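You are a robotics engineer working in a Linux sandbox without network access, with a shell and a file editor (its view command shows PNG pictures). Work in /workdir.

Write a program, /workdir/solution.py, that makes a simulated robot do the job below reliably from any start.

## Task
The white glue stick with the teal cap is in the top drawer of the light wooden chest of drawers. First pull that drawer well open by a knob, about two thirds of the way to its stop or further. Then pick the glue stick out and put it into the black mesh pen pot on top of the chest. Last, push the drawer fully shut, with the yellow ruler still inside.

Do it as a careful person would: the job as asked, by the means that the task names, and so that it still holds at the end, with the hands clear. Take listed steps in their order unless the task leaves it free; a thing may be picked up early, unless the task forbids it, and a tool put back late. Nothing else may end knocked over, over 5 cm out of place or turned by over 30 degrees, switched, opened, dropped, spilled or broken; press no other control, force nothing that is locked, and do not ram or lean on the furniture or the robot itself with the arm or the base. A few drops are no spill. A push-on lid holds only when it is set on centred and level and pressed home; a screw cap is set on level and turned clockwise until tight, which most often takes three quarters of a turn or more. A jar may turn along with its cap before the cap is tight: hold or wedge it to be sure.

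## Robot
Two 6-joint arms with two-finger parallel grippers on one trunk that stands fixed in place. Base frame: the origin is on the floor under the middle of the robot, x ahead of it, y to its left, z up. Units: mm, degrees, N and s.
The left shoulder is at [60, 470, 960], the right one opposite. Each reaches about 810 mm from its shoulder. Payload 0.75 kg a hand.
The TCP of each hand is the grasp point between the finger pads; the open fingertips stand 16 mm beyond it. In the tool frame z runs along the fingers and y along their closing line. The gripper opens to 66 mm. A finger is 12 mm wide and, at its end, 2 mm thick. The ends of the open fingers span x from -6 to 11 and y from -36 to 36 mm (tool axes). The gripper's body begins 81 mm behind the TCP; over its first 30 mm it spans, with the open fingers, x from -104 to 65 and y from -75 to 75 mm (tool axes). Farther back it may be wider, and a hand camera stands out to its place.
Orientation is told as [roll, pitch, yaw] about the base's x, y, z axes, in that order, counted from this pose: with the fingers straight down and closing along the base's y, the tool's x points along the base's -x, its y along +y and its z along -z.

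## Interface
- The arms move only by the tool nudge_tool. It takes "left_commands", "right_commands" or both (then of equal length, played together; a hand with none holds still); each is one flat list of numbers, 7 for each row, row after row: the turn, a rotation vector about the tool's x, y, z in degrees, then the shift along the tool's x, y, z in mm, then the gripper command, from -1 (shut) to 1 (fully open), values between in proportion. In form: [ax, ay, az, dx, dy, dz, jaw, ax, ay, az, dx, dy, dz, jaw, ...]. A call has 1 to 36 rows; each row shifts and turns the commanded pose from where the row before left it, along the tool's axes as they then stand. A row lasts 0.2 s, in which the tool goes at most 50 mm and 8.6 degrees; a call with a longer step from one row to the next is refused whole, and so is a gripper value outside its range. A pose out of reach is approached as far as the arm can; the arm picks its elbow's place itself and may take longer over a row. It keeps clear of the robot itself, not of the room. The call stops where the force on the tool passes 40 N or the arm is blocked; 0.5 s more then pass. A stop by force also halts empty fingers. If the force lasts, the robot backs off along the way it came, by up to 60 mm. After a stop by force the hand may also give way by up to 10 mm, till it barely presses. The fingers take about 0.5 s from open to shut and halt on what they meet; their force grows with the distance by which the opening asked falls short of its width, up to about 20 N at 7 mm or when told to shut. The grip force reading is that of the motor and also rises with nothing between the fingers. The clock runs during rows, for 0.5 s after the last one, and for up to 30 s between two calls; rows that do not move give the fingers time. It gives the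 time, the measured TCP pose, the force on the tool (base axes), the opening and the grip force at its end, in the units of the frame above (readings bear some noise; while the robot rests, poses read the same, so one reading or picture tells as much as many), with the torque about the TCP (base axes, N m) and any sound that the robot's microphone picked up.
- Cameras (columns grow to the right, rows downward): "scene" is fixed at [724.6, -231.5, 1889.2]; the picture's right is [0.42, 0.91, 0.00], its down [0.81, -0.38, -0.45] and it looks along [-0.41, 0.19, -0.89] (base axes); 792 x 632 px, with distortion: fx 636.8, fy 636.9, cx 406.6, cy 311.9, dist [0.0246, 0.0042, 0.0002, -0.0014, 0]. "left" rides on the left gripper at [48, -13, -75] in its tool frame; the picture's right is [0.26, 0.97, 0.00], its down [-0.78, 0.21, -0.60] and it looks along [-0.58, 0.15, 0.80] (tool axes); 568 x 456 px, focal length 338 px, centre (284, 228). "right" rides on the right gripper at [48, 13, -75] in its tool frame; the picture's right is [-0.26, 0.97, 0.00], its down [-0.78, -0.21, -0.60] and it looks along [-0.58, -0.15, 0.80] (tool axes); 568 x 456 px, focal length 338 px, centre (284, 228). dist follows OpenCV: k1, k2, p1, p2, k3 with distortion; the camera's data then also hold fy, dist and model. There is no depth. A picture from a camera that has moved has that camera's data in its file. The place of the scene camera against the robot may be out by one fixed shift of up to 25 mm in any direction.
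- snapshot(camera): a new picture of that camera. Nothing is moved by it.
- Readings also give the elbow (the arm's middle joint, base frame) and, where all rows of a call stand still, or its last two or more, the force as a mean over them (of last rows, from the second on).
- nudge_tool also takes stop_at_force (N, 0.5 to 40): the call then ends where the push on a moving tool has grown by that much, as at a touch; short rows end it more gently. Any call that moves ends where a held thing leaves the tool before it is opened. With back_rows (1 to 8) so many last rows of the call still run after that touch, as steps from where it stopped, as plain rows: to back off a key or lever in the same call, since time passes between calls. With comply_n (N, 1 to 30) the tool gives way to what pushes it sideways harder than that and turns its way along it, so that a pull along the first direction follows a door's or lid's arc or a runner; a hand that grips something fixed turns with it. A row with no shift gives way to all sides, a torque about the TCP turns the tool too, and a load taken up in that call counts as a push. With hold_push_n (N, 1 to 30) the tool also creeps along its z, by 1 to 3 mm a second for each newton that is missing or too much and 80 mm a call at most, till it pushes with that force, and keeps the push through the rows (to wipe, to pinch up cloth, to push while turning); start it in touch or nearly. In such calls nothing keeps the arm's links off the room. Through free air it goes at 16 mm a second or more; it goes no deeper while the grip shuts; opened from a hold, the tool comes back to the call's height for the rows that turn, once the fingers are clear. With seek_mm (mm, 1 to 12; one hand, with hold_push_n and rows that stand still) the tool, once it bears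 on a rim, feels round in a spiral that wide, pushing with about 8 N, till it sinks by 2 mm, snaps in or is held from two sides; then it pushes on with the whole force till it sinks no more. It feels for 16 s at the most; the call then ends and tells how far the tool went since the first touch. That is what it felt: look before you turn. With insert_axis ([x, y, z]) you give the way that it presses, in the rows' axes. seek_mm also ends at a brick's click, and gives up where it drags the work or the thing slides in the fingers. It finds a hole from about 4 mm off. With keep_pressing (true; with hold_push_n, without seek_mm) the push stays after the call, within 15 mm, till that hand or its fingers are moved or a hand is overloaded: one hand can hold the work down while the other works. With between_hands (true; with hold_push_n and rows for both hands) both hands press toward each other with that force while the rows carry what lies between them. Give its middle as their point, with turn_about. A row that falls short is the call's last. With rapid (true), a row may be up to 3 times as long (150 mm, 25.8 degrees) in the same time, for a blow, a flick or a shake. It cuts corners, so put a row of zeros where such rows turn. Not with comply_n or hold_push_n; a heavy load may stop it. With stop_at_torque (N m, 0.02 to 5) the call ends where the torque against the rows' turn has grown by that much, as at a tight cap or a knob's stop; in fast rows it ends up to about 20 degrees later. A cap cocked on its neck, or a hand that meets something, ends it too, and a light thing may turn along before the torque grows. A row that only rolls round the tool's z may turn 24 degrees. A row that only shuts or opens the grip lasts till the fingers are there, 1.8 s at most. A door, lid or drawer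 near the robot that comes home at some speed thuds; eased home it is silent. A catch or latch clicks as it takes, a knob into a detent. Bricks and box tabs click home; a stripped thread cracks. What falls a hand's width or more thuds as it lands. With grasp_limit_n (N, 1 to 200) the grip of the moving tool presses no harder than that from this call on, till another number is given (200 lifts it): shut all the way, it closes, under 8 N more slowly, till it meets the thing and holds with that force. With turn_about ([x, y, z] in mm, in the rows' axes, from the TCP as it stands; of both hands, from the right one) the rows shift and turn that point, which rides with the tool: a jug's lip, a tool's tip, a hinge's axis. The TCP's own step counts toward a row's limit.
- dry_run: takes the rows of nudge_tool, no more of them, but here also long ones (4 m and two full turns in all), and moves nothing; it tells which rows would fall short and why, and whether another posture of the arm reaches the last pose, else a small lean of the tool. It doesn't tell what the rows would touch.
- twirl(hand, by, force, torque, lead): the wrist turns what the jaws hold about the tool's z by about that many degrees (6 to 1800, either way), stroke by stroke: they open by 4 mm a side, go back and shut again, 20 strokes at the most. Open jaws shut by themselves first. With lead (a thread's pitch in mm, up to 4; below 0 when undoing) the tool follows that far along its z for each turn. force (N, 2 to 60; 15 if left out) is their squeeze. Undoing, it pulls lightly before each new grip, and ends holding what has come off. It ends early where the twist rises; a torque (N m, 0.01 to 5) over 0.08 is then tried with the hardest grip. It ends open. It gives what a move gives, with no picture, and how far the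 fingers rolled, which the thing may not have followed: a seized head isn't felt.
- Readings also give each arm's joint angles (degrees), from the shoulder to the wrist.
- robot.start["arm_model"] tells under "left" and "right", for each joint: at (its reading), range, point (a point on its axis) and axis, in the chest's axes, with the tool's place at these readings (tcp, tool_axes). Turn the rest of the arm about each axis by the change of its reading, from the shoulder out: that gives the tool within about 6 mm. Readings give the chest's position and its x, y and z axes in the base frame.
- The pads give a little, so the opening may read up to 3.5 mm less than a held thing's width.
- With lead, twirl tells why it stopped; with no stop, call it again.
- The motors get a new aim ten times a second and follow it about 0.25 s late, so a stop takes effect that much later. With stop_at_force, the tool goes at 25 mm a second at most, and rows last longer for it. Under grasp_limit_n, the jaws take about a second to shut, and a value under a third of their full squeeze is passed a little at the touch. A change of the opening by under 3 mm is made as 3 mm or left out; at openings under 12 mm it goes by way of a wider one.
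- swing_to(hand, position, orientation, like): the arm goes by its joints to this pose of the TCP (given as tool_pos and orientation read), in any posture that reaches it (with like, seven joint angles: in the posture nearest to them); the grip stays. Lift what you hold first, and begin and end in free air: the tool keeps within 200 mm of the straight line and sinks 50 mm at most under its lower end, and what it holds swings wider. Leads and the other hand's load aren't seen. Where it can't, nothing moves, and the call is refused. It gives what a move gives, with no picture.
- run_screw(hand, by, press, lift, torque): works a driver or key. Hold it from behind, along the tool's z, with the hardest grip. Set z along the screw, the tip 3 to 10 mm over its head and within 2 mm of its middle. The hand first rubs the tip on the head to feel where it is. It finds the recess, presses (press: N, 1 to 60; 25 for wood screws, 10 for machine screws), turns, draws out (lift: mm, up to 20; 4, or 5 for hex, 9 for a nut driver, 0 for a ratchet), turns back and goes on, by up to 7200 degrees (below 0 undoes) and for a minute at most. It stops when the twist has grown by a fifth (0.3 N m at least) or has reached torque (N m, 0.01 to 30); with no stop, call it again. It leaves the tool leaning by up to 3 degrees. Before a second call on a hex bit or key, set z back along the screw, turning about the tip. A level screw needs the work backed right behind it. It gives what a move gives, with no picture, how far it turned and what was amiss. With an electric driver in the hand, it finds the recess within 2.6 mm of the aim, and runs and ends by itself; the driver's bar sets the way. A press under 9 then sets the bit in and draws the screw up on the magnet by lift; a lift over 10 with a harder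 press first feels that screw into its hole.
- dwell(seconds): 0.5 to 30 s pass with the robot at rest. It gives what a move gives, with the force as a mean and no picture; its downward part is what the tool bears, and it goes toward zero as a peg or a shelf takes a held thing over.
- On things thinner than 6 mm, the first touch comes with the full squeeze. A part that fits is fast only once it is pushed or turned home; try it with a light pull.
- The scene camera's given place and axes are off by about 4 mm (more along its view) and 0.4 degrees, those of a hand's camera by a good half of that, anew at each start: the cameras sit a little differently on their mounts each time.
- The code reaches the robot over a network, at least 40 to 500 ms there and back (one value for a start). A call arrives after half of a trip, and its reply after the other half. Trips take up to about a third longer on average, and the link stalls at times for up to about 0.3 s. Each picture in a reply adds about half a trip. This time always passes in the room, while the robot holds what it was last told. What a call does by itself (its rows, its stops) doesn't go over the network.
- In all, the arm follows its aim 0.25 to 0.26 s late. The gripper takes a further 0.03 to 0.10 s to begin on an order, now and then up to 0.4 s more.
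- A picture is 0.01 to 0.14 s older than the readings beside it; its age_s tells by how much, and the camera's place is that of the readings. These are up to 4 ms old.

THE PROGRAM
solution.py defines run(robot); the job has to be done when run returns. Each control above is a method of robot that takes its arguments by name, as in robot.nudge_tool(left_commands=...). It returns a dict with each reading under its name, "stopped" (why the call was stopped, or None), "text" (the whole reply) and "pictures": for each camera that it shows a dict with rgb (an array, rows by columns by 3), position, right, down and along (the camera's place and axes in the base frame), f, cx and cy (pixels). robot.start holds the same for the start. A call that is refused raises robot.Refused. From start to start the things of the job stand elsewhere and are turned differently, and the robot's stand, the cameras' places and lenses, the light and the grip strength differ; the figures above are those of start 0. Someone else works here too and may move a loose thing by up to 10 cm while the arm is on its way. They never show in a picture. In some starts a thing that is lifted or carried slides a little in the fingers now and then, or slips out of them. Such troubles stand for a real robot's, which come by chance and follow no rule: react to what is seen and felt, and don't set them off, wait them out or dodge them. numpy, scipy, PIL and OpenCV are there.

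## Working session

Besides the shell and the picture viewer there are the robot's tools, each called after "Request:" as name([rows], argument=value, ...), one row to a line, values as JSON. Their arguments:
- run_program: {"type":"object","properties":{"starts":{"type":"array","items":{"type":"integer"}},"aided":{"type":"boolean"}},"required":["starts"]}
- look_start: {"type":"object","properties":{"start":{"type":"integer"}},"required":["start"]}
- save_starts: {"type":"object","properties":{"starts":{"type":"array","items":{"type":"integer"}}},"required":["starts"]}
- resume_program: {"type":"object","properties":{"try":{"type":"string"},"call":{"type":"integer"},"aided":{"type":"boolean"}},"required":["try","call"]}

Start 0 reads:
time: 0.0
left_tool_pos: [303.2, 183.5, 1185.3]
left_orientation: [0.4, 0.4, 0.0]
left_force: [-0.5, -0.8, 0.9]
left_moment: [0.01, 0.0, -0.03]
left_grip_width: 66.0
left_gripper_force: 0.1
left_joint angles: [49.6, 10.4, 0.0, 51.6, 0.1, 118.5, 49.7]
left_elbow: [133.0, 384.0, 1244.1]
right_tool_pos: [300.4, -470.3, 1158.3]
right_orientation: [-0.1, 0.4, 0.2]
right_force: [-0.3, 0.0, 0.8]
right_moment: [0.02, 0.02, 0.0]
right_grip_width: 66.0
right_gripper_force: 0.0
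right_joint angles: [0.0, -19.3, 0.0, 90.8, -0.1, 108.9, -0.2]
right_elbow: [17.0, -469.9, 1263.0]
chest position: [-0.1, -0.1, 960.0]
chest axes: [[1.0, 0.0, 0.0], [0.0, 1.0, 0.0], [0.0, 0.0, 1.0]]
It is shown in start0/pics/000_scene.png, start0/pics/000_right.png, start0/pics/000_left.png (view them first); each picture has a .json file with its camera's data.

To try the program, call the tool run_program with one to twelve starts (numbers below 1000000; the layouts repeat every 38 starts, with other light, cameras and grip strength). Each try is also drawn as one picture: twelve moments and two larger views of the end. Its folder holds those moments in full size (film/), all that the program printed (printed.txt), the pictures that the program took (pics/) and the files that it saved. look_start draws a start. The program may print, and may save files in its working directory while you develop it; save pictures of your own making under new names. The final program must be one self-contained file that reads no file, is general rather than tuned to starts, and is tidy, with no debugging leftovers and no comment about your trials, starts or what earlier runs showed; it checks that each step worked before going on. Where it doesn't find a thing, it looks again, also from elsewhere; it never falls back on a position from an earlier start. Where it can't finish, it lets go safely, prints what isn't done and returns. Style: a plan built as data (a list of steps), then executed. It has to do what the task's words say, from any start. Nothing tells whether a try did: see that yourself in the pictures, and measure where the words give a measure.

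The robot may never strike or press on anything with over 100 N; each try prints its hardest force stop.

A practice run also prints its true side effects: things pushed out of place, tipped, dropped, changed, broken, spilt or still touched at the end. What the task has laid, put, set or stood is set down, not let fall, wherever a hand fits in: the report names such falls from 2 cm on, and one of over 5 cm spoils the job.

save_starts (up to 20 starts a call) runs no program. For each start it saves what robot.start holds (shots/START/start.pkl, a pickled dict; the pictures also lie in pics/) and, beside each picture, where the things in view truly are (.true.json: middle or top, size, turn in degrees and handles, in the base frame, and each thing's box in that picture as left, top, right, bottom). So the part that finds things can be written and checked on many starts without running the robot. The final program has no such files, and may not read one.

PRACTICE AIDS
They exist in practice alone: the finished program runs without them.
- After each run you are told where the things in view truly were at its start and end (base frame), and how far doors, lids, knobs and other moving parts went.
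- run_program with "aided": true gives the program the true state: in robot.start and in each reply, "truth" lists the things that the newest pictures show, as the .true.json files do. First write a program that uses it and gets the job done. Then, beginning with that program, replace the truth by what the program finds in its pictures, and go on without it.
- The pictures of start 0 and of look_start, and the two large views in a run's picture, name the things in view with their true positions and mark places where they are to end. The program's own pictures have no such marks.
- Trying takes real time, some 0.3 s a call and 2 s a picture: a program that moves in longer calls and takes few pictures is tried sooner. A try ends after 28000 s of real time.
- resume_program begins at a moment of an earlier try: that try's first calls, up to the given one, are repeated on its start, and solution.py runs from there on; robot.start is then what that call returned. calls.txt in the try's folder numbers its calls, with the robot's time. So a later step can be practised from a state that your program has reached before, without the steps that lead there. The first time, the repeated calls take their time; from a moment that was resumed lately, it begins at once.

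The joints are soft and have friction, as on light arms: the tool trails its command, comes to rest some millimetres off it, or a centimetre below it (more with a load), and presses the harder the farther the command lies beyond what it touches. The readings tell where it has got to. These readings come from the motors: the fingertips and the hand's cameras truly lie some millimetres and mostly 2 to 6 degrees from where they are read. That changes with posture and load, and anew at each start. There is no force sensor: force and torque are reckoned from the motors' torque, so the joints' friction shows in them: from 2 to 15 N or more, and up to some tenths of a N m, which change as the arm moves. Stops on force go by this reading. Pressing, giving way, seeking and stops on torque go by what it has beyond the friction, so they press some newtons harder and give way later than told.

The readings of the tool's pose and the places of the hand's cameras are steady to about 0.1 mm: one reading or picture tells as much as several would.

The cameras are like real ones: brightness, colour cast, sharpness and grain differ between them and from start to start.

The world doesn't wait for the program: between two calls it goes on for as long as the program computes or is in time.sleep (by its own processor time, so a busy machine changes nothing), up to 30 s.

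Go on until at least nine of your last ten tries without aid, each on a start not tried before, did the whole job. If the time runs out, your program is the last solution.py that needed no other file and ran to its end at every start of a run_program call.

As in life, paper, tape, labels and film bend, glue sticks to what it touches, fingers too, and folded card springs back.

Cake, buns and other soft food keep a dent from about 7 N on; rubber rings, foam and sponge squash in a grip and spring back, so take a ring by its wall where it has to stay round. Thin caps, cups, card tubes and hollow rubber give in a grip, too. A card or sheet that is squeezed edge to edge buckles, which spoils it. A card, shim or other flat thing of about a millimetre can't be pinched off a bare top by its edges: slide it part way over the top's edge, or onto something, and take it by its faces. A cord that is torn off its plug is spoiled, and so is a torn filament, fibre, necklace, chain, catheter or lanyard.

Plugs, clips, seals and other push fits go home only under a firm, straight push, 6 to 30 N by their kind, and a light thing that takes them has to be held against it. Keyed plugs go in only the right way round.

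```bash
cd /workdir; ls -laR . | head -50; cat start0/pics/*.json; nproc; free -g; python3 --version
```

```text
.:
total 16
drwxr-xr-x  4 agent agent 4096 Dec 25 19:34 .
drwxr-xr-x 22 root  root  4096 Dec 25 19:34 ..
drwxr-xr-x  2 agent agent 4096 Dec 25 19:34 pics
drwxr-xr-x  3 agent agent 4096 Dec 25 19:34 start0

./pics:
total 8
drwxr-xr-x 2 agent agent 4096 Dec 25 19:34 .
drwxr-xr-x 4 agent agent 4096 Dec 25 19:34 ..

./start0:
total 12
drwxr-xr-x 3 agent agent 4096 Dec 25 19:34 .
drwxr-xr-x 4 agent agent 4096 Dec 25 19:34 ..
drwxr-xr-x 2 agent agent 4096 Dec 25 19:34 pics

./start0/pics:
total 1192
drwxr-xr-x 2 agent agent   4096 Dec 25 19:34 .
drwxr-xr-x 3 agent agent   4096 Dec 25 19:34 ..
-rw-r--r-- 1 agent agent    196 Jan  1  1970 000_left.json
-rw-r--r-- 1 agent agent 322752 Jan  1  1970 000_left.png
-rw-r--r-- 1 agent agent    198 Jan  1  1970 000_right.json
-rw-r--r-- 1 agent agent 295011 Jan  1  1970 000_right.png
-rw-r--r-- 1 agent agent    274 Jan  1  1970 000_scene.json
-rw-r--r-- 1 agent agent 573717 Jan  1  1970 000_scene.png
{"position": [256.3, 171.4, 1260.5], "right": [-0.2558, 0.9667, 0.0072], "down": [0.7797, 0.2019, 0.5926], "along": [0.5715, 0.1573, -0.8054], "f": 338.1, "cx": 284.0, "cy": 228.0, "age_s": 0.038}{"position": [252.6, -457.3, 1232.8], "right": [0.2534, 0.9674, -0.0043], "down": [0.7794, -0.2015, 0.5932], "along": [0.5729, -0.1537, -0.805], "f": 338.1, "cx": 284.0, "cy": 228.0, "age_s": 0.039}{"position": [724.6, -231.5, 1889.2], "right": [0.4223, 0.9064, 0.0], "down": [0.8089, -0.3769, -0.4513], "along": [-0.4091, 0.1906, -0.8924], "f": 636.8, "cx": 406.6, "cy": 311.9, "fy": 636.9, "dist": [0.0246, 0.0042, 0.0002, -0.0014, 0], "model": "radial", "age_s": 0.023}2
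               total        used        free      shared  buff/cache   available
Mem:               3           0           3           0           0           3
Swap:              0           0           0
Python 3.13.15
```

View /workdir/start0/pics/000_scene.png

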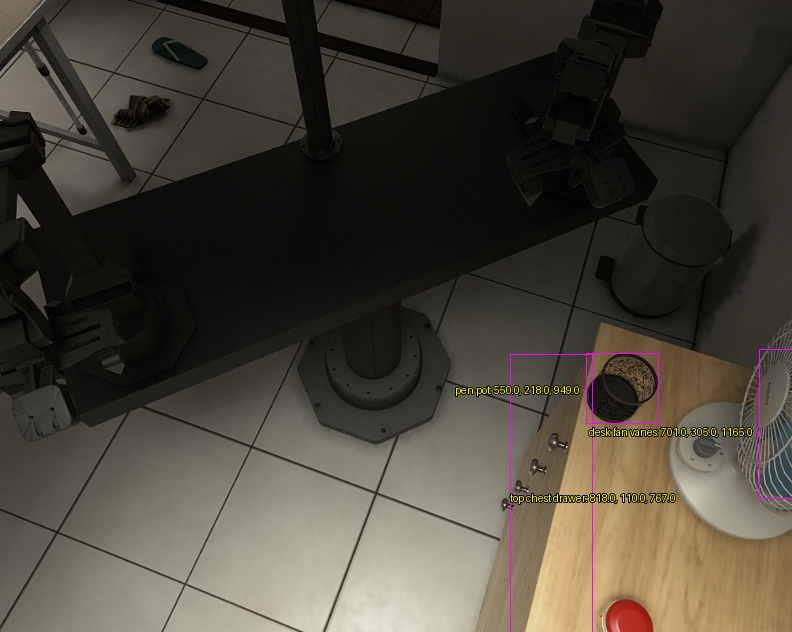

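View /workdir/start0/pics/000_left.png

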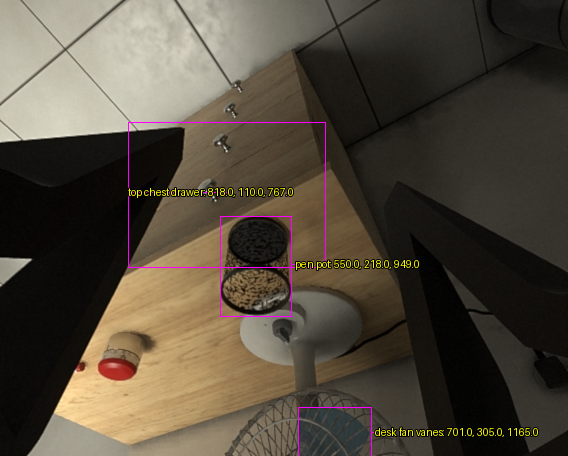

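View /workdir/start0/pics/000_right.png

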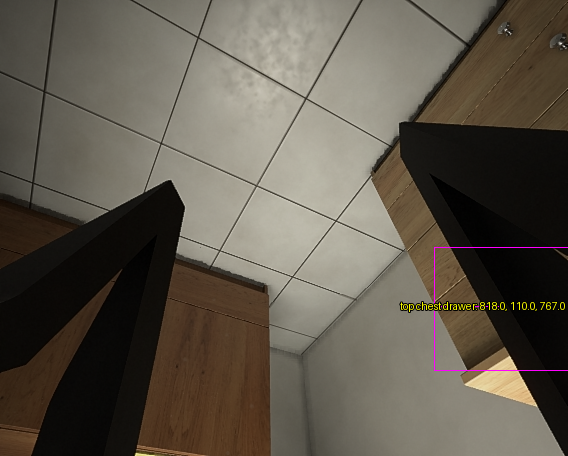

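Request:
save_starts(starts=[0,1,2,3,4,5,6,7,8,9,10,11,12,13,14,15,16,17,18,19])

```text
shots/0: start.pkl, pics/000_scene.true.json, pics/000_right.true.json, pics/000_left.true.json
shots/1: start.pkl, pics/000_scene.true.json, pics/000_right.true.json, pics/000_left.true.json
shots/2: start.pkl, pics/000_scene.true.json, pics/000_right.true.json, pics/000_left.true.json
shots/3: start.pkl, pics/000_scene.true.json, pics/000_right.true.json, pics/000_left.true.json
shots/4: start.pkl, pics/000_scene.true.json, pics/000_right.true.json, pics/000_left.true.json
shots/5: start.pkl, pics/000_scene.true.json, pics/000_right.true.json, pics/000_left.true.json
shots/6: start.pkl, pics/000_scene.true.json, pics/000_right.true.json, pics/000_left.true.json
shots/7: start.pkl, pics/000_scene.true.json, pics/000_right.true.json, pics/000_left.true.json
shots/8: start.pkl, pics/000_scene.true.json, pics/000_right.true.json, pics/000_left.true.json
shots/9: start.pkl, pics/000_scene.true.json, pics/000_right.true.json, pics/000_left.true.json
shots/10: start.pkl, pics/000_scene.true.json, pics/000_right.true.json, pics/000_left.true.json
shots/11: start.pkl, pics/000_scene.true.json, pics/000_right.true.json, pics/000_left.true.json
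shots/12: start.pkl, pics/000_scene.true.json, pics/000_right.true.json, pics/000_left.true.json
shots/13: start.pkl, pics/000_scene.true.json, pics/000_right.true.json, pics/000_left.true.json
shots/14: start.pkl, pics/000_scene.true.json, pics/000_right.true.json, pics/000_left.true.json
shots/15: start.pkl, pics/000_scene.true.json, pics/000_right.true.json, pics/000_left.true.json
shots/16: start.pkl, pics/000_scene.true.json, pics/000_right.true.json, pics/000_left.true.json
shots/17: start.pkl, pics/000_scene.true.json, pics/000_right.true.json, pics/000_left.true.json
shots/18: start.pkl, pics/000_scene.true.json, pics/000_right.true.json, pics/000_left.true.json
shots/19: start.pkl, pics/000_scene.true.json, pics/000_right.true.json, pics/000_left.true.json
```

Request:
save_starts(starts=[20,21,22,23,24,25,26,27,28,29,30,31,32,33,34,35,36,37])

```text
shots/20: start.pkl, pics/000_scene.true.json, pics/000_right.true.json, pics/000_left.true.json
shots/21: start.pkl, pics/000_scene.true.json, pics/000_right.true.json, pics/000_left.true.json
shots/22: start.pkl, pics/000_scene.true.json, pics/000_right.true.json, pics/000_left.true.json
shots/23: start.pkl, pics/000_scene.true.json, pics/000_right.true.json, pics/000_left.true.json
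shots/24: start.pkl, pics/000_scene.true.json, pics/000_right.true.json, pics/000_left.true.json
shots/25: start.pkl, pics/000_scene.true.json, pics/000_right.true.json, pics/000_left.true.json
shots/26: start.pkl, pics/000_scene.true.json, pics/000_right.true.json, pics/000_left.true.json
shots/27: start.pkl, pics/000_scene.true.json, pics/000_right.true.json, pics/000_left.true.json
shots/28: start.pkl, pics/000_scene.true.json, pics/000_right.true.json, pics/000_left.true.json
shots/29: start.pkl, pics/000_scene.true.json, pics/000_right.true.json, pics/000_left.true.json
shots/30: start.pkl, pics/000_scene.true.json, pics/000_right.true.json, pics/000_left.true.json
shots/31: start.pkl, pics/000_scene.true.json, pics/000_right.true.json, pics/000_left.true.json
shots/32: start.pkl, pics/000_scene.true.json, pics/000_right.true.json, pics/000_left.true.json
shots/33: start.pkl, pics/000_scene.true.json, pics/000_right.true.json, pics/000_left.true.json
shots/34: start.pkl, pics/000_scene.true.json, pics/000_right.true.json, pics/000_left.true.json
shots/35: start.pkl, pics/000_scene.true.json, pics/000_right.true.json, pics/000_left.true.json
shots/36: start.pkl, pics/000_scene.true.json, pics/000_right.true.json, pics/000_left.true.json
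shots/37: start.pkl, pics/000_scene.true.json, pics/000_right.true.json, pics/000_left.true.json
```

```bash
cd /workdir; ls -R shots/0; cat shots/0/pics/*.true.json; python3 -c "
import pickle,pprint
s=pickle.load(open('shots/0/start.pkl','rb'))
for k,v in s.items():
    if k=='pictures':
        for c,p in v.items(): print(c,{a:(b.shape if a=='rgb' else b) for a,b in p.items()})
    else: print(k, v)
"; pip list 2>/dev/null
```

```text
shots/0:
pics
start.pkl

shots/0/pics:
000_left.json
000_left.png
000_left.true.json
000_right.json
000_right.png
000_right.true.json
000_scene.json
000_scene.png
000_scene.true.json
{"time_s": 0.0, "things": [{"name": "top chest drawer", "centre": [818.0, 110.0, 767.0], "handles": [[555.0, 132.0, 786.0], [839.0, -152.0, 786.0]], "moves": "slides", "axis": [-0.71, -0.71, 0.0], "now": 0.0, "shut_open": [0.0, 343.0], "box": [128, 122, 325, 267]}, {"name": "pen pot", "centre": [550.0, 218.0, 949.0], "size": [80.0, 80.0, 98.0], "yaw": -105.0, "tilt": 0, "foot_top_z": [900.0, 998.0], "box": [220, 216, 291, 316]}, {"name": "desk fan vanes", "centre": [701.0, 305.0, 1165.0], "moves": "turns", "axis": [0.71, 0.71, 0.0], "pivot": [720.0, 324.0, 1165.0], "now": 0.0, "shut_open": [0.0, 180.0], "box": [298, 407, 371, 456]}]}{"time_s": 0.0, "things": [{"name": "top chest drawer", "centre": [818.0, 110.0, 767.0], "handles": [[555.0, 132.0, 786.0], [839.0, -152.0, 786.0]], "moves": "slides", "axis": [-0.71, -0.71, 0.0], "now": 0.0, "shut_open": [0.0, 343.0], "box": [434, 247, 568, 370]}, {"name": "pen pot", "centre": [550.0, 218.0, 949.0], "size": [80.0, 80.0, 98.0], "yaw": -105.0, "tilt": 0, "foot_top_z": [900.0, 998.0]}, {"name": "desk fan vanes", "centre": [701.0, 305.0, 1165.0], "moves": "turns", "axis": [0.71, 0.71, 0.0], "pivot": [720.0, 324.0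, 1165.0], "now": 0.0, "shut_open": [0.0, 180.0]}]}{"time_s": 0.0, "things": [{"name": "top chest drawer", "centre": [818.0, 110.0, 767.0], "handles": [[555.0, 132.0, 786.0], [839.0, -152.0, 786.0]], "moves": "slides", "axis": [-0.71, -0.71, 0.0], "now": 0.0, "shut_open": [0.0, 343.0], "box": [510, 354, 592, 638]}, {"name": "pen pot", "centre": [550.0, 218.0, 949.0], "size": [80.0, 80.0, 98.0], "yaw": -105.0, "tilt": 0, "foot_top_z": [900.0, 998.0], "box": [586, 353, 658, 423]}, {"name": "desk fan vanes", "centre": [701.0, 305.0, 1165.0], "moves": "turns", "axis": [0.71, 0.71, 0.0], "pivot": [720.0, 324.0, 1165.0], "now": 0.0, "shut_open": [0.0, 180.0], "box": [759, 349, 815, 498]}]}stopped None
text time: 0.0
left_tool_pos: [303.2, 183.5, 1185.3]
left_orientation: [0.4, 0.4, 0.0]
left_force: [-0.5, -0.8, 0.9]
left_moment: [0.01, 0.0, -0.03]
left_grip_width: 66.0
left_gripper_force: 0.1
left_joint angles: [49.6, 10.4, 0.0, 51.6, 0.1, 118.5, 49.7]
left_elbow: [133.0, 384.0, 1244.1]
right_tool_pos: [300.4, -470.3, 1158.3]
right_orientation: [-0.1, 0.4, 0.2]
right_force: [-0.3, 0.0, 0.8]
right_moment: [0.02, 0.02, 0.0]
right_grip_width: 66.0
right_gripper_force: 0.0
right_joint angles: [0.0, -19.3, 0.0, 90.8, -0.1, 108.9, -0.2]
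right_elbow: [17.0, -469.9, 1263.0]
chest position: [-0.1, -0.1, 960.0]
chest axes: [[1.0, 0.0, 0.0], [0.0, 1.0, 0.0], [0.0, 0.0, 1.0]]
time 0.0
left_tool_pos [303.2, 183.5, 1185.3]
left_orientation [0.4, 0.4, 0.0]
left_force [-0.5, -0.8, 0.9]
left_moment [0.01, 0.0, -0.03]
left_grip_width 66.0
left_gripper_force 0.1
left_joint angles [49.6, 10.4, 0.0, 51.6, 0.1, 118.5, 49.7]
left_elbow [133.0, 384.0, 1244.1]
right_tool_pos [300.4, -470.3, 1158.3]
right_orientation [-0.1, 0.4, 0.2]
right_force [-0.3, 0.0, 0.8]
right_moment [0.02, 0.02, 0.0]
right_grip_width 66.0
right_gripper_force 0.0
right_joint angles [0.0, -19.3, 0.0, 90.8, -0.1, 108.9, -0.2]
right_elbow [17.0, -469.9, 1263.0]
chest position [-0.1, -0.1, 960.0]
chest axes [[1.0, 0.0, 0.0], [0.0, 1.0, 0.0], [0.0, 0.0, 1.0]]
scene {'position': array([ 724.6, -231.5, 1889.2]), 'right': array([0.4223, 0.9064, 0.    ]), 'down': array([ 0.8089, -0.3769, -0.4513]), 'along': array([-0.4091,  0.1906, -0.8924]), 'f': 636.8, 'cx': 406.6, 'cy': 311.9, 'fy': 636.9, 'dist': array([ 0.0246,  0.0042,  0.0002, -0.0014,  0.    ]), 'model': 'radial', 'age_s': 0.023, 'rgb': (632, 792, 3)}
right {'position': array([ 252.6, -457.3, 1232.8]), 'right': array([ 0.2534,  0.9674, -0.0043]), 'down': array([ 0.7794, -0.2015,  0.5932]), 'along': array([ 0.5729, -0.1537, -0.805 ]), 'f': 338.1, 'cx': 284.0, 'cy': 228.0, 'age_s': 0.039, 'rgb': (456, 568, 3)}
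left {'position': array([ 256.3,  171.4, 1260.5]), 'right': array([-0.2558,  0.9667,  0.0072]), 'down': array([0.7797, 0.2019, 0.5926]), 'along': array([ 0.5715,  0.1573, -0.8054]), 'f': 338.1, 'cx': 284.0, 'cy': 228.0, 'age_s': 0.038, 'rgb': (456, 568, 3)}
arm_model {'left': {'at': [49.63, 10.41, 0.0, 51.63, 0.13, 118.54, 49.67], 'range': [[-175.0, 175.0], [-104.0, 70.0], [0.0, 0.0], [2.0, 178.0], [-175.0, 175.0], [-105.0, 126.0], [-175.0, 175.0]], 'point': [[60.0, 470.0, -48.0], [60.0, 470.0, 0.0], [60.0, 470.0, 0.0], [133.0, 384.1, 284.3], [247.5, 249.5, 378.1], [304.7, 182.2, 425.0], [303.8, 182.9, 320.2]], 'axis': [[0.0, 0.0, -1.0], [0.7619, 0.6477, 0.0], [0.0, 0.0, 0.0], [0.7619, 0.6477, 0.0], [-0.5721, 0.6729, -0.4689], [0.7626, 0.6469, -0.002], [0.0081, -0.0063, 0.9999]], 'slides': [False, False, False, False, False, False, False], 'tcp': [303.1, 183.5, 225.2], 'tool_axes': [[-1.0, -0.0004, 0.0073], [-0.0003, 1.0, 0.0063], [-0.0073, 0.0063, -1.0]]}, 'right': {'at': [0.05, -19.28, 0.0, 90.79, -0.15, 108.9, -0.23], 'range': [[-175.0, 175.0], [-104.0, 70.0], [0.0, 0.0], [2.0, 178.0], [-175.0, 175.0], [-105.0, 126.0], [-175.0, 175.0]], 'point': [[60.0, -470.0, -48.1], [60.0, -470.0, 0.0], [60.0, -470.0, 0.0], [17.1, -470.0, 302.8], [206.8, -469.9, 366.3], [301.6, -469.8, 398.0], [300.9, -470.1, 293.3]], 'axis': [[0.0, 0.0, 1.0], [-0.0008, 1.0, 0.0], [0.0, 0.0, 0.0], [-0.0008, 1.0, 0.0], [0.9484, 0.0007, 0.3172], [0.0, 1.0, -0.0024], [-0.0071, -0.0024, -1.0]], 'slides': [False, False, False, False, False, False, False], 'tcp': [300.3, -470.3, 198.3], 'tool_axes': [[-1.0, -0.0032, 0.0063], [-0.0032, 1.0, -0.0024], [-0.0063, -0.0024, -1.0]]}}
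```

```bash
cd /workdir; cat > tab.py <<'E'
import json,pickle,numpy as np,glob
for i in range(38):
    s=pickle.load(open(f'shots/{i}/start.pkl','rb'))
    th={}
    for c in ['scene','left','right']:
        for t in json.load(open(f'shots/{i}/pics/000_{c}.true.json'))['things']:
            th.setdefault(t['name'],t)
    d=th.get('top chest drawer');p=th.get('pen pot')
    print(i,d['centre'],d['handles'],d['axis'],d['shut_open'],'pot',p and p['centre'],p and p['size'],[k for k in th if k not in('top chest drawer','pen pot')],'L',s['left_tool_pos'],'R',s['right_tool_pos'],s['pictures']['scene']['position'] if 'pictures' in s else s['scene']['position'])
E
python3 tab.py; python3 -c "
import pickle
s=pickle.load(open('shots/0/start.pkl','rb'));print(s.keys())
import cv2,scipy,numpy;print(cv2.__version__,scipy.__version__,numpy.__version__)"
```

```text
0 [818.0, 110.0, 767.0] [[555.0, 132.0, 786.0], [839.0, -152.0, 786.0]] [-0.71, -0.71, 0.0] [0.0, 343.0] pot [550.0, 218.0, 949.0] [80.0, 80.0, 98.0] ['desk fan vanes'] L [303.2, 183.5, 1185.3] R [300.4, -470.3, 1158.3] [ 724.6 -231.5 1889.2]
1 [711.0, 146.0, 767.0] [[449.0, 168.0, 786.0], [733.0, -117.0, 786.0]] [-0.71, -0.71, 0.0] [0.0, 343.0] pot [604.0, 103.0, 949.0] [80.0, 80.0, 98.0] ['desk fan vanes', 'desk fan speed dial', 'desk fan'] L [290.0, 203.7, 1185.1] R [300.7, -469.8, 1158.4] [ 322.9  -37.7 1991.1]
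2 [711.0, 75.0, 767.0] [[449.0, 97.0, 786.0], [733.0, -187.0, 786.0]] [-0.71, -0.71, 0.0] [0.0, 343.0] pot [471.0, 174.0, 949.0] [80.0, 80.0, 98.0] ['desk fan vanes', 'desk fan speed dial', 'desk fan'] L [256.0, 136.9, 1185.1] R [300.7, -470.3, 1158.2] [ 330.5  -33.9 1937.5]
3 [853.0, 75.0, 767.0] [[590.0, 97.0, 786.0], [875.0, -187.0, 786.0]] [-0.71, -0.71, 0.0] [0.0, 343.0] pot [641.0, 128.0, 949.0] [80.0, 80.0, 98.0] ['desk fan plug'] L [300.6, 470.4, 1157.9] R [300.5, -469.8, 1158.1] [ 871.2  -67.2 2291.7]
4 [853.0, 217.0, 767.0] [[590.0, 238.0, 786.0], [875.0, -46.0, 786.0]] [-0.71, -0.71, 0.0] [0.0, 343.0] pot [710.0, 235.0, 949.0] [80.0, 80.0, 98.0] [] L [279.2, 218.7, 1185.6] R [300.4, -470.1, 1158.4] [ 790.1  -10.6 1943. ]
5 [853.0, 217.0, 767.0] [[590.0, 238.0, 786.0], [875.0, -46.0, 786.0]] [-0.71, -0.71, 0.0] [0.0, 343.0] pot [597.0, 339.0, 949.0] [80.0, 80.0, 98.0] [] L [272.6, 225.1, 1185.2] R [300.5, -469.9, 1158.7] [ 677.    66.5 1978.5]
6 [853.0, 217.0, 767.0] [[590.0, 238.0, 786.0], [875.0, -46.0, 786.0]] [-0.71, -0.71, 0.0] [0.0, 343.0] pot [576.0, 325.0, 949.0] [80.0, 80.0, 98.0] [] L [276.8, 221.6, 1185.6] R [300.5, -470.0, 1158.5] [ 653.6 -215.  1960.5]
7 [888.0, 110.0, 767.0] [[626.0, 132.0, 786.0], [910.0, -152.0, 786.0]] [-0.71, -0.71, 0.0] [0.0, 343.0] pot [660.0, 231.0, 949.0] [80.0, 80.0, 98.0] [] L [303.2, 183.9, 1184.9] R [300.4, -470.5, 1158.2] [ 625.2  272.4 1958.2]
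8 [782.0, 75.0, 767.0] [[520.0, 97.0, 786.0], [804.0, -187.0, 786.0]] [-0.71, -0.71, 0.0] [0.0, 343.0] pot [657.0, 76.0, 949.0] [80.0, 80.0, 98.0] ['desk fan vanes'] L [264.7, 120.0, 1184.8] R [267.8, -112.6, 1184.8] [ 462.5  120.2 1939.9]
9 [782.0, 146.0, 767.0] [[520.0, 168.0, 786.0], [804.0, -117.0, 786.0]] [-0.71, -0.71, 0.0] [0.0, 343.0] pot [701.0, 117.0, 949.0] [80.0, 80.0, 98.0] ['desk fan vanes'] L [253.8, 140.6, 1184.7] R [300.7, -470.5, 1158.3] [ 676.8 -162.9 1920.5]
10 [853.0, 146.0, 767.0] [[590.0, 168.0, 786.0], [875.0, -117.0, 786.0]] [-0.71, -0.71, 0.0] [0.0, 343.0] pot [707.0, 158.0, 949.0] [80.0, 80.0, 98.0] [] L [251.9, 144.2, 1184.9] R [300.0, -470.1, 1158.3] [ 808.6    5.8 1927.2]
11 [818.0, 110.0, 767.0] [[555.0, 132.0, 786.0], [839.0, -152.0, 786.0]] [-0.71, -0.71, 0.0] [0.0, 343.0] pot [657.0, 127.0, 949.0] [80.0, 80.0, 98.0] ['desk fan plug', 'desk fan vanes'] L [300.3, 469.8, 1157.8] R [300.2, -470.2, 1158.2] [ 672.2   71.5 1969.4]
12 [818.0, 181.0, 767.0] [[555.0, 203.0, 786.0], [839.0, -81.0, 786.0]] [-0.71, -0.71, 0.0] [0.0, 343.0] pot [685.0, 151.0, 949.0] [80.0, 80.0, 98.0] ['desk fan vanes'] L [299.4, 189.6, 1184.9] R [300.6, -470.2, 1158.6] [ 676.2 -142.5 1947.4]
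13 [818.0, 181.0, 767.0] [[555.0, 203.0, 786.0], [839.0, -81.0, 786.0]] [-0.71, -0.71, 0.0] [0.0, 343.0] pot [644.0, 228.0, 949.0] [80.0, 80.0, 98.0] ['desk fan vanes'] L [295.8, 195.0, 1185.0] R [300.3, -469.8, 1158.5] [ 590.6   42.4 1975.4]
14 [853.0, 146.0, 767.0] [[590.0, 168.0, 786.0], [875.0, -117.0, 786.0]] [-0.71, -0.71, 0.0] [0.0, 343.0] pot [595.0, 262.0, 949.0] [80.0, 80.0, 98.0] ['desk fan vanes'] L [304.5, 287.8, 1185.5] R [300.3, -470.3, 1158.1] [ 662.2 -265.  1942.9]
15 [888.0, 181.0, 767.0] [[626.0, 203.0, 786.0], [910.0, -81.0, 786.0]] [-0.71, -0.71, 0.0] [0.0, 343.0] pot [725.0, 194.0, 949.0] [80.0, 80.0, 98.0] [] L [276.1, 222.2, 1185.0] R [300.8, -470.3, 1158.1] [ 760.    39.2 1999.4]
16 [782.0, 146.0, 767.0] [[520.0, 168.0, 786.0], [804.0, -117.0, 786.0]] [-0.71, -0.71, 0.0] [0.0, 343.0] pot [556.0, 226.0, 949.0] [80.0, 80.0, 98.0] ['desk fan vanes'] L [284.4, 211.9, 1185.2] R [300.5, -470.1, 1158.1] [ 568.9  -13.9 1962.4]
17 [853.0, 75.0, 767.0] [[590.0, 97.0, 786.0], [875.0, -187.0, 786.0]] [-0.71, -0.71, 0.0] [0.0, 343.0] pot [628.0, 147.0, 949.0] [80.0, 80.0, 98.0] [] L [265.2, 119.2, 1184.2] R [268.9, -108.4, 1183.7] [ 658.4 -303.6 1892. ]
18 [888.0, 181.0, 767.0] [[626.0, 203.0, 786.0], [910.0, -81.0, 786.0]] [-0.71, -0.71, 0.0] [0.0, 343.0] pot [658.0, 252.0, 949.0] [80.0, 80.0, 98.0] [] L [309.3, 281.7, 1185.7] R [300.8, -470.3, 1158.2] [ 688.9 -165.4 1979.6]
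19 [853.0, 146.0, 767.0] [[590.0, 168.0, 786.0], [875.0, -117.0, 786.0]] [-0.71, -0.71, 0.0] [0.0, 343.0] pot [653.0, 177.0, 949.0] [80.0, 80.0, 98.0] [] L [291.8, 201.5, 1184.6] R [300.1, -470.0, 1158.1] [ 670.2   62.3 1974.8]
20 [924.0, 146.0, 767.0] [[661.0, 168.0, 786.0], [945.0, -117.0, 786.0]] [-0.71, -0.71, 0.0] [0.0, 343.0] pot [661.0, 281.0, 949.0] [80.0, 80.0, 98.0] [] L [280.2, 217.2, 1185.5] R [300.3, -470.2, 1158.0] [ 456.3  200.8 2017.2]
21 [711.0, 75.0, 767.0] [[449.0, 97.0, 786.0], [733.0, -187.0, 786.0]] [-0.71, -0.71, 0.0] [0.0, 343.0] pot [588.0, 41.0, 949.0] [80.0, 80.0, 98.0] ['desk fan vanes', 'desk fan speed dial', 'desk fan'] L [253.3, 141.4, 1184.5] R [300.3, -470.3, 1158.4] [ 605.2  -65.4 1906.2]
22 [782.0, 146.0, 767.0] [[520.0, 168.0, 786.0], [804.0, -117.0, 786.0]] [-0.71, -0.71, 0.0] [0.0, 343.0] pot [687.0, 132.0, 949.0] [80.0, 80.0, 98.0] ['desk fan vanes', 'desk fan speed dial'] L [300.0, 189.8, 1185.1] R [300.8, -469.9, 1157.7] [ 908.9  -61.9 2207.9]
23 [888.0, 110.0, 767.0] [[626.0, 132.0, 786.0], [910.0, -152.0, 786.0]] [-0.71, -0.71, 0.0] [0.0, 343.0] pot [653.0, 190.0, 949.0] [80.0, 80.0, 98.0] [] L [265.9, 117.4, 1184.4] R [300.5, -470.1, 1158.4] [ 660.5 -172.7 1981.2]
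24 [818.0, 181.0, 767.0] [[555.0, 203.0, 786.0], [839.0, -81.0, 786.0]] [-0.71, -0.71, 0.0] [0.0, 343.0] pot [713.0, 141.0, 949.0] [80.0, 80.0, 98.0] [] L [254.7, 139.4, 1184.2] R [300.2, -470.0, 1158.6] [ 800.  -157.  1910.4]
25 [853.0, 146.0, 767.0] [[590.0, 168.0, 786.0], [875.0, -117.0, 786.0]] [-0.71, -0.71, 0.0] [0.0, 343.0] pot [585.0, 250.0, 949.0] [80.0, 80.0, 98.0] [] L [269.9, 228.9, 1185.8] R [300.5, -470.1, 1157.9] [ 595.7  138.1 1982.5]
26 [818.0, 181.0, 767.0] [[555.0, 203.0, 786.0], [839.0, -81.0, 786.0]] [-0.71, -0.71, 0.0] [0.0, 343.0] pot [633.0, 238.0, 949.0] [80.0, 80.0, 98.0] ['desk fan vanes'] L [288.4, 205.7, 1185.5] R [300.4, -470.1, 1158.6] [ 671.6 -214.3 1934.2]
27 [818.0, 110.0, 767.0] [[555.0, 132.0, 786.0], [839.0, -152.0, 786.0]] [-0.71, -0.71, 0.0] [0.0, 343.0] pot [598.0, 180.0, 949.0] [80.0, 80.0, 98.0] ['desk fan vanes'] L [303.1, 184.1, 1185.2] R [300.6, -470.1, 1157.6] [ 649.5   32.1 1950.1]
28 [706.0, -550.0, 767.0] [[536.0, -349.0, 786.0], [536.0, -751.0, 786.0]] [-1.0, 0.0, 0.0] [0.0, 343.0] pot [610.0, -512.0, 949.0] [80.0, 80.0, 98.0] [] L [300.8, 469.8, 1183.0] R [295.3, -443.6, 1186.2] [ 102.2  -97.  2059.6]
29 [853.0, 217.0, 767.0] [[590.0, 238.0, 786.0], [875.0, -46.0, 786.0]] [-0.71, -0.71, 0.0] [0.0, 343.0] pot [722.0, 194.0, 949.0] [80.0, 80.0, 98.0] ['desk fan vanes'] L [313.0, 278.6, 1185.4] R [300.6, -469.8, 1158.3] [ 383.3   -5.6 2017. ]
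30 [818.0, 110.0, 767.0] [[555.0, 132.0, 786.0], [839.0, -152.0, 786.0]] [-0.71, -0.71, 0.0] [0.0, 343.0] pot [617.0, 148.0, 949.0] [80.0, 80.0, 98.0] [] L [260.7, 127.6, 1184.4] R [300.3, -470.2, 1158.7] [ 624.3 -150.5 1952.9]
31 [888.0, 110.0, 767.0] [[626.0, 132.0, 786.0], [910.0, -152.0, 786.0]] [-0.71, -0.71, 0.0] [0.0, 343.0] pot [652.0, 191.0, 949.0] [80.0, 80.0, 98.0] [] L [259.2, 131.6, 1184.2] R [300.4, -470.3, 1158.5] [ 557.7   69.6 1988.4]
32 [924.0, 146.0, 767.0] [[661.0, 168.0, 786.0], [945.0, -117.0, 786.0]] [-0.71, -0.71, 0.0] [0.0, 343.0] pot [709.0, 243.0, 949.0] [80.0, 80.0, 98.0] [] L [287.7, 207.4, 1185.2] R [300.7, -469.9, 1158.0] [ 653.4   21.5 2021.3]
33 [853.0, 146.0, 767.0] [[590.0, 168.0, 786.0], [875.0, -117.0, 786.0]] [-0.71, -0.71, 0.0] [0.0, 343.0] pot [588.0, 243.0, 949.0] [80.0, 80.0, 98.0] [] L [299.2, 189.9, 1185.6] R [300.4, -470.0, 1157.8] [ 636.2 -283.2 1939.3]
34 [782.0, 146.0, 767.0] [[520.0, 168.0, 786.0], [804.0, -117.0, 786.0]] [-0.71, -0.71, 0.0] [0.0, 343.0] pot [658.0, 91.0, 949.0] [80.0, 80.0, 98.0] [] L [257.5, 134.7, 1184.7] R [300.4, -470.0, 1158.5] [ 602.2 -141.6 1943.9]
35 [853.0, 217.0, 767.0] [[590.0, 238.0, 786.0], [875.0, -46.0, 786.0]] [-0.71, -0.71, 0.0] [0.0, 343.0] pot [699.0, 216.0, 949.0] [80.0, 80.0, 98.0] ['desk fan vanes'] L [304.9, 287.6, 1185.9] R [300.6, -470.1, 1158.9] [ 584.2  183.  2028.2]
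36 [782.0, 75.0, 767.0] [[520.0, 97.0, 786.0], [804.0, -187.0, 786.0]] [-0.71, -0.71, 0.0] [0.0, 343.0] pot [591.0, 113.0, 949.0] [80.0, 80.0, 98.0] ['desk fan vanes'] L [264.9, 120.6, 1184.1] R [300.5, -470.1, 1158.4] [ 722.7  -39.1 2272.1]
37 [818.0, 110.0, 767.0] [[555.0, 132.0, 786.0], [839.0, -152.0, 786.0]] [-0.71, -0.71, 0.0] [0.0, 343.0] pot [608.0, 199.0, 949.0] [80.0, 80.0, 98.0] ['desk fan vanes'] L [298.4, 191.4, 1184.6] R [301.0, -470.3, 1158.1] [ 768.8  -93.4 1908.1]
dict_keys(['stopped', 'text', 'time', 'left_tool_pos', 'left_orientation', 'left_force', 'left_moment', 'left_grip_width', 'left_gripper_force', 'left_joint angles', 'left_elbow', 'right_tool_pos', 'right_orientation', 'right_force', 'right_moment', 'right_grip_width', 'right_gripper_force', 'right_joint angles', 'right_elbow', 'chest position', 'chest axes', 'pictures', 'arm_model'])
4.12.0 1.16.1 2.3.5
```

```bash
cd /workdir; mkdir -p v; cat > mont.py <<'E'
import cv2,numpy as np,sys
def mont(files,out,cols,w,labels=None):
    ims=[]
    for k,f in enumerate(files):
        im=cv2.imread(f) if isinstance(f,str) else f
        im=cv2.resize(im,(w,int(im.shape[0]*w/im.shape[1])),interpolation=cv2.INTER_AREA)
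        cv2.putText(im,str(labels[k] if labels else k),(5,20),0,0.7,(0,255,255),2)
        ims.append(im)
    h=max(i.shape[0] for i in ims)
    ims=[np.pad(i,((0,h-i.shape[0]),(0,0),(0,0))) for i in ims]
    while len(ims)%cols: ims.append(np.zeros_like(ims[0]))
    cv2.imwrite(out,np.vstack([np.hstack(ims[i:i+cols]) for i in range(0,len(ims),cols)]))
if __name__=='__main__':
    for a,b in((0,20),(20,38)):
        mont([f'shots/{i}/pics/000_scene.png' for i in range(a,b)],f'v/sc{a}.png',5,396,list(range(a,b)))
        mont([f'shots/{i}/pics/000_left.png' for i in range(a,b)],f'v/le{a}.png',5,396,list(range(a,b)))
E
python3 mont.py
```

```text
(no output)
```

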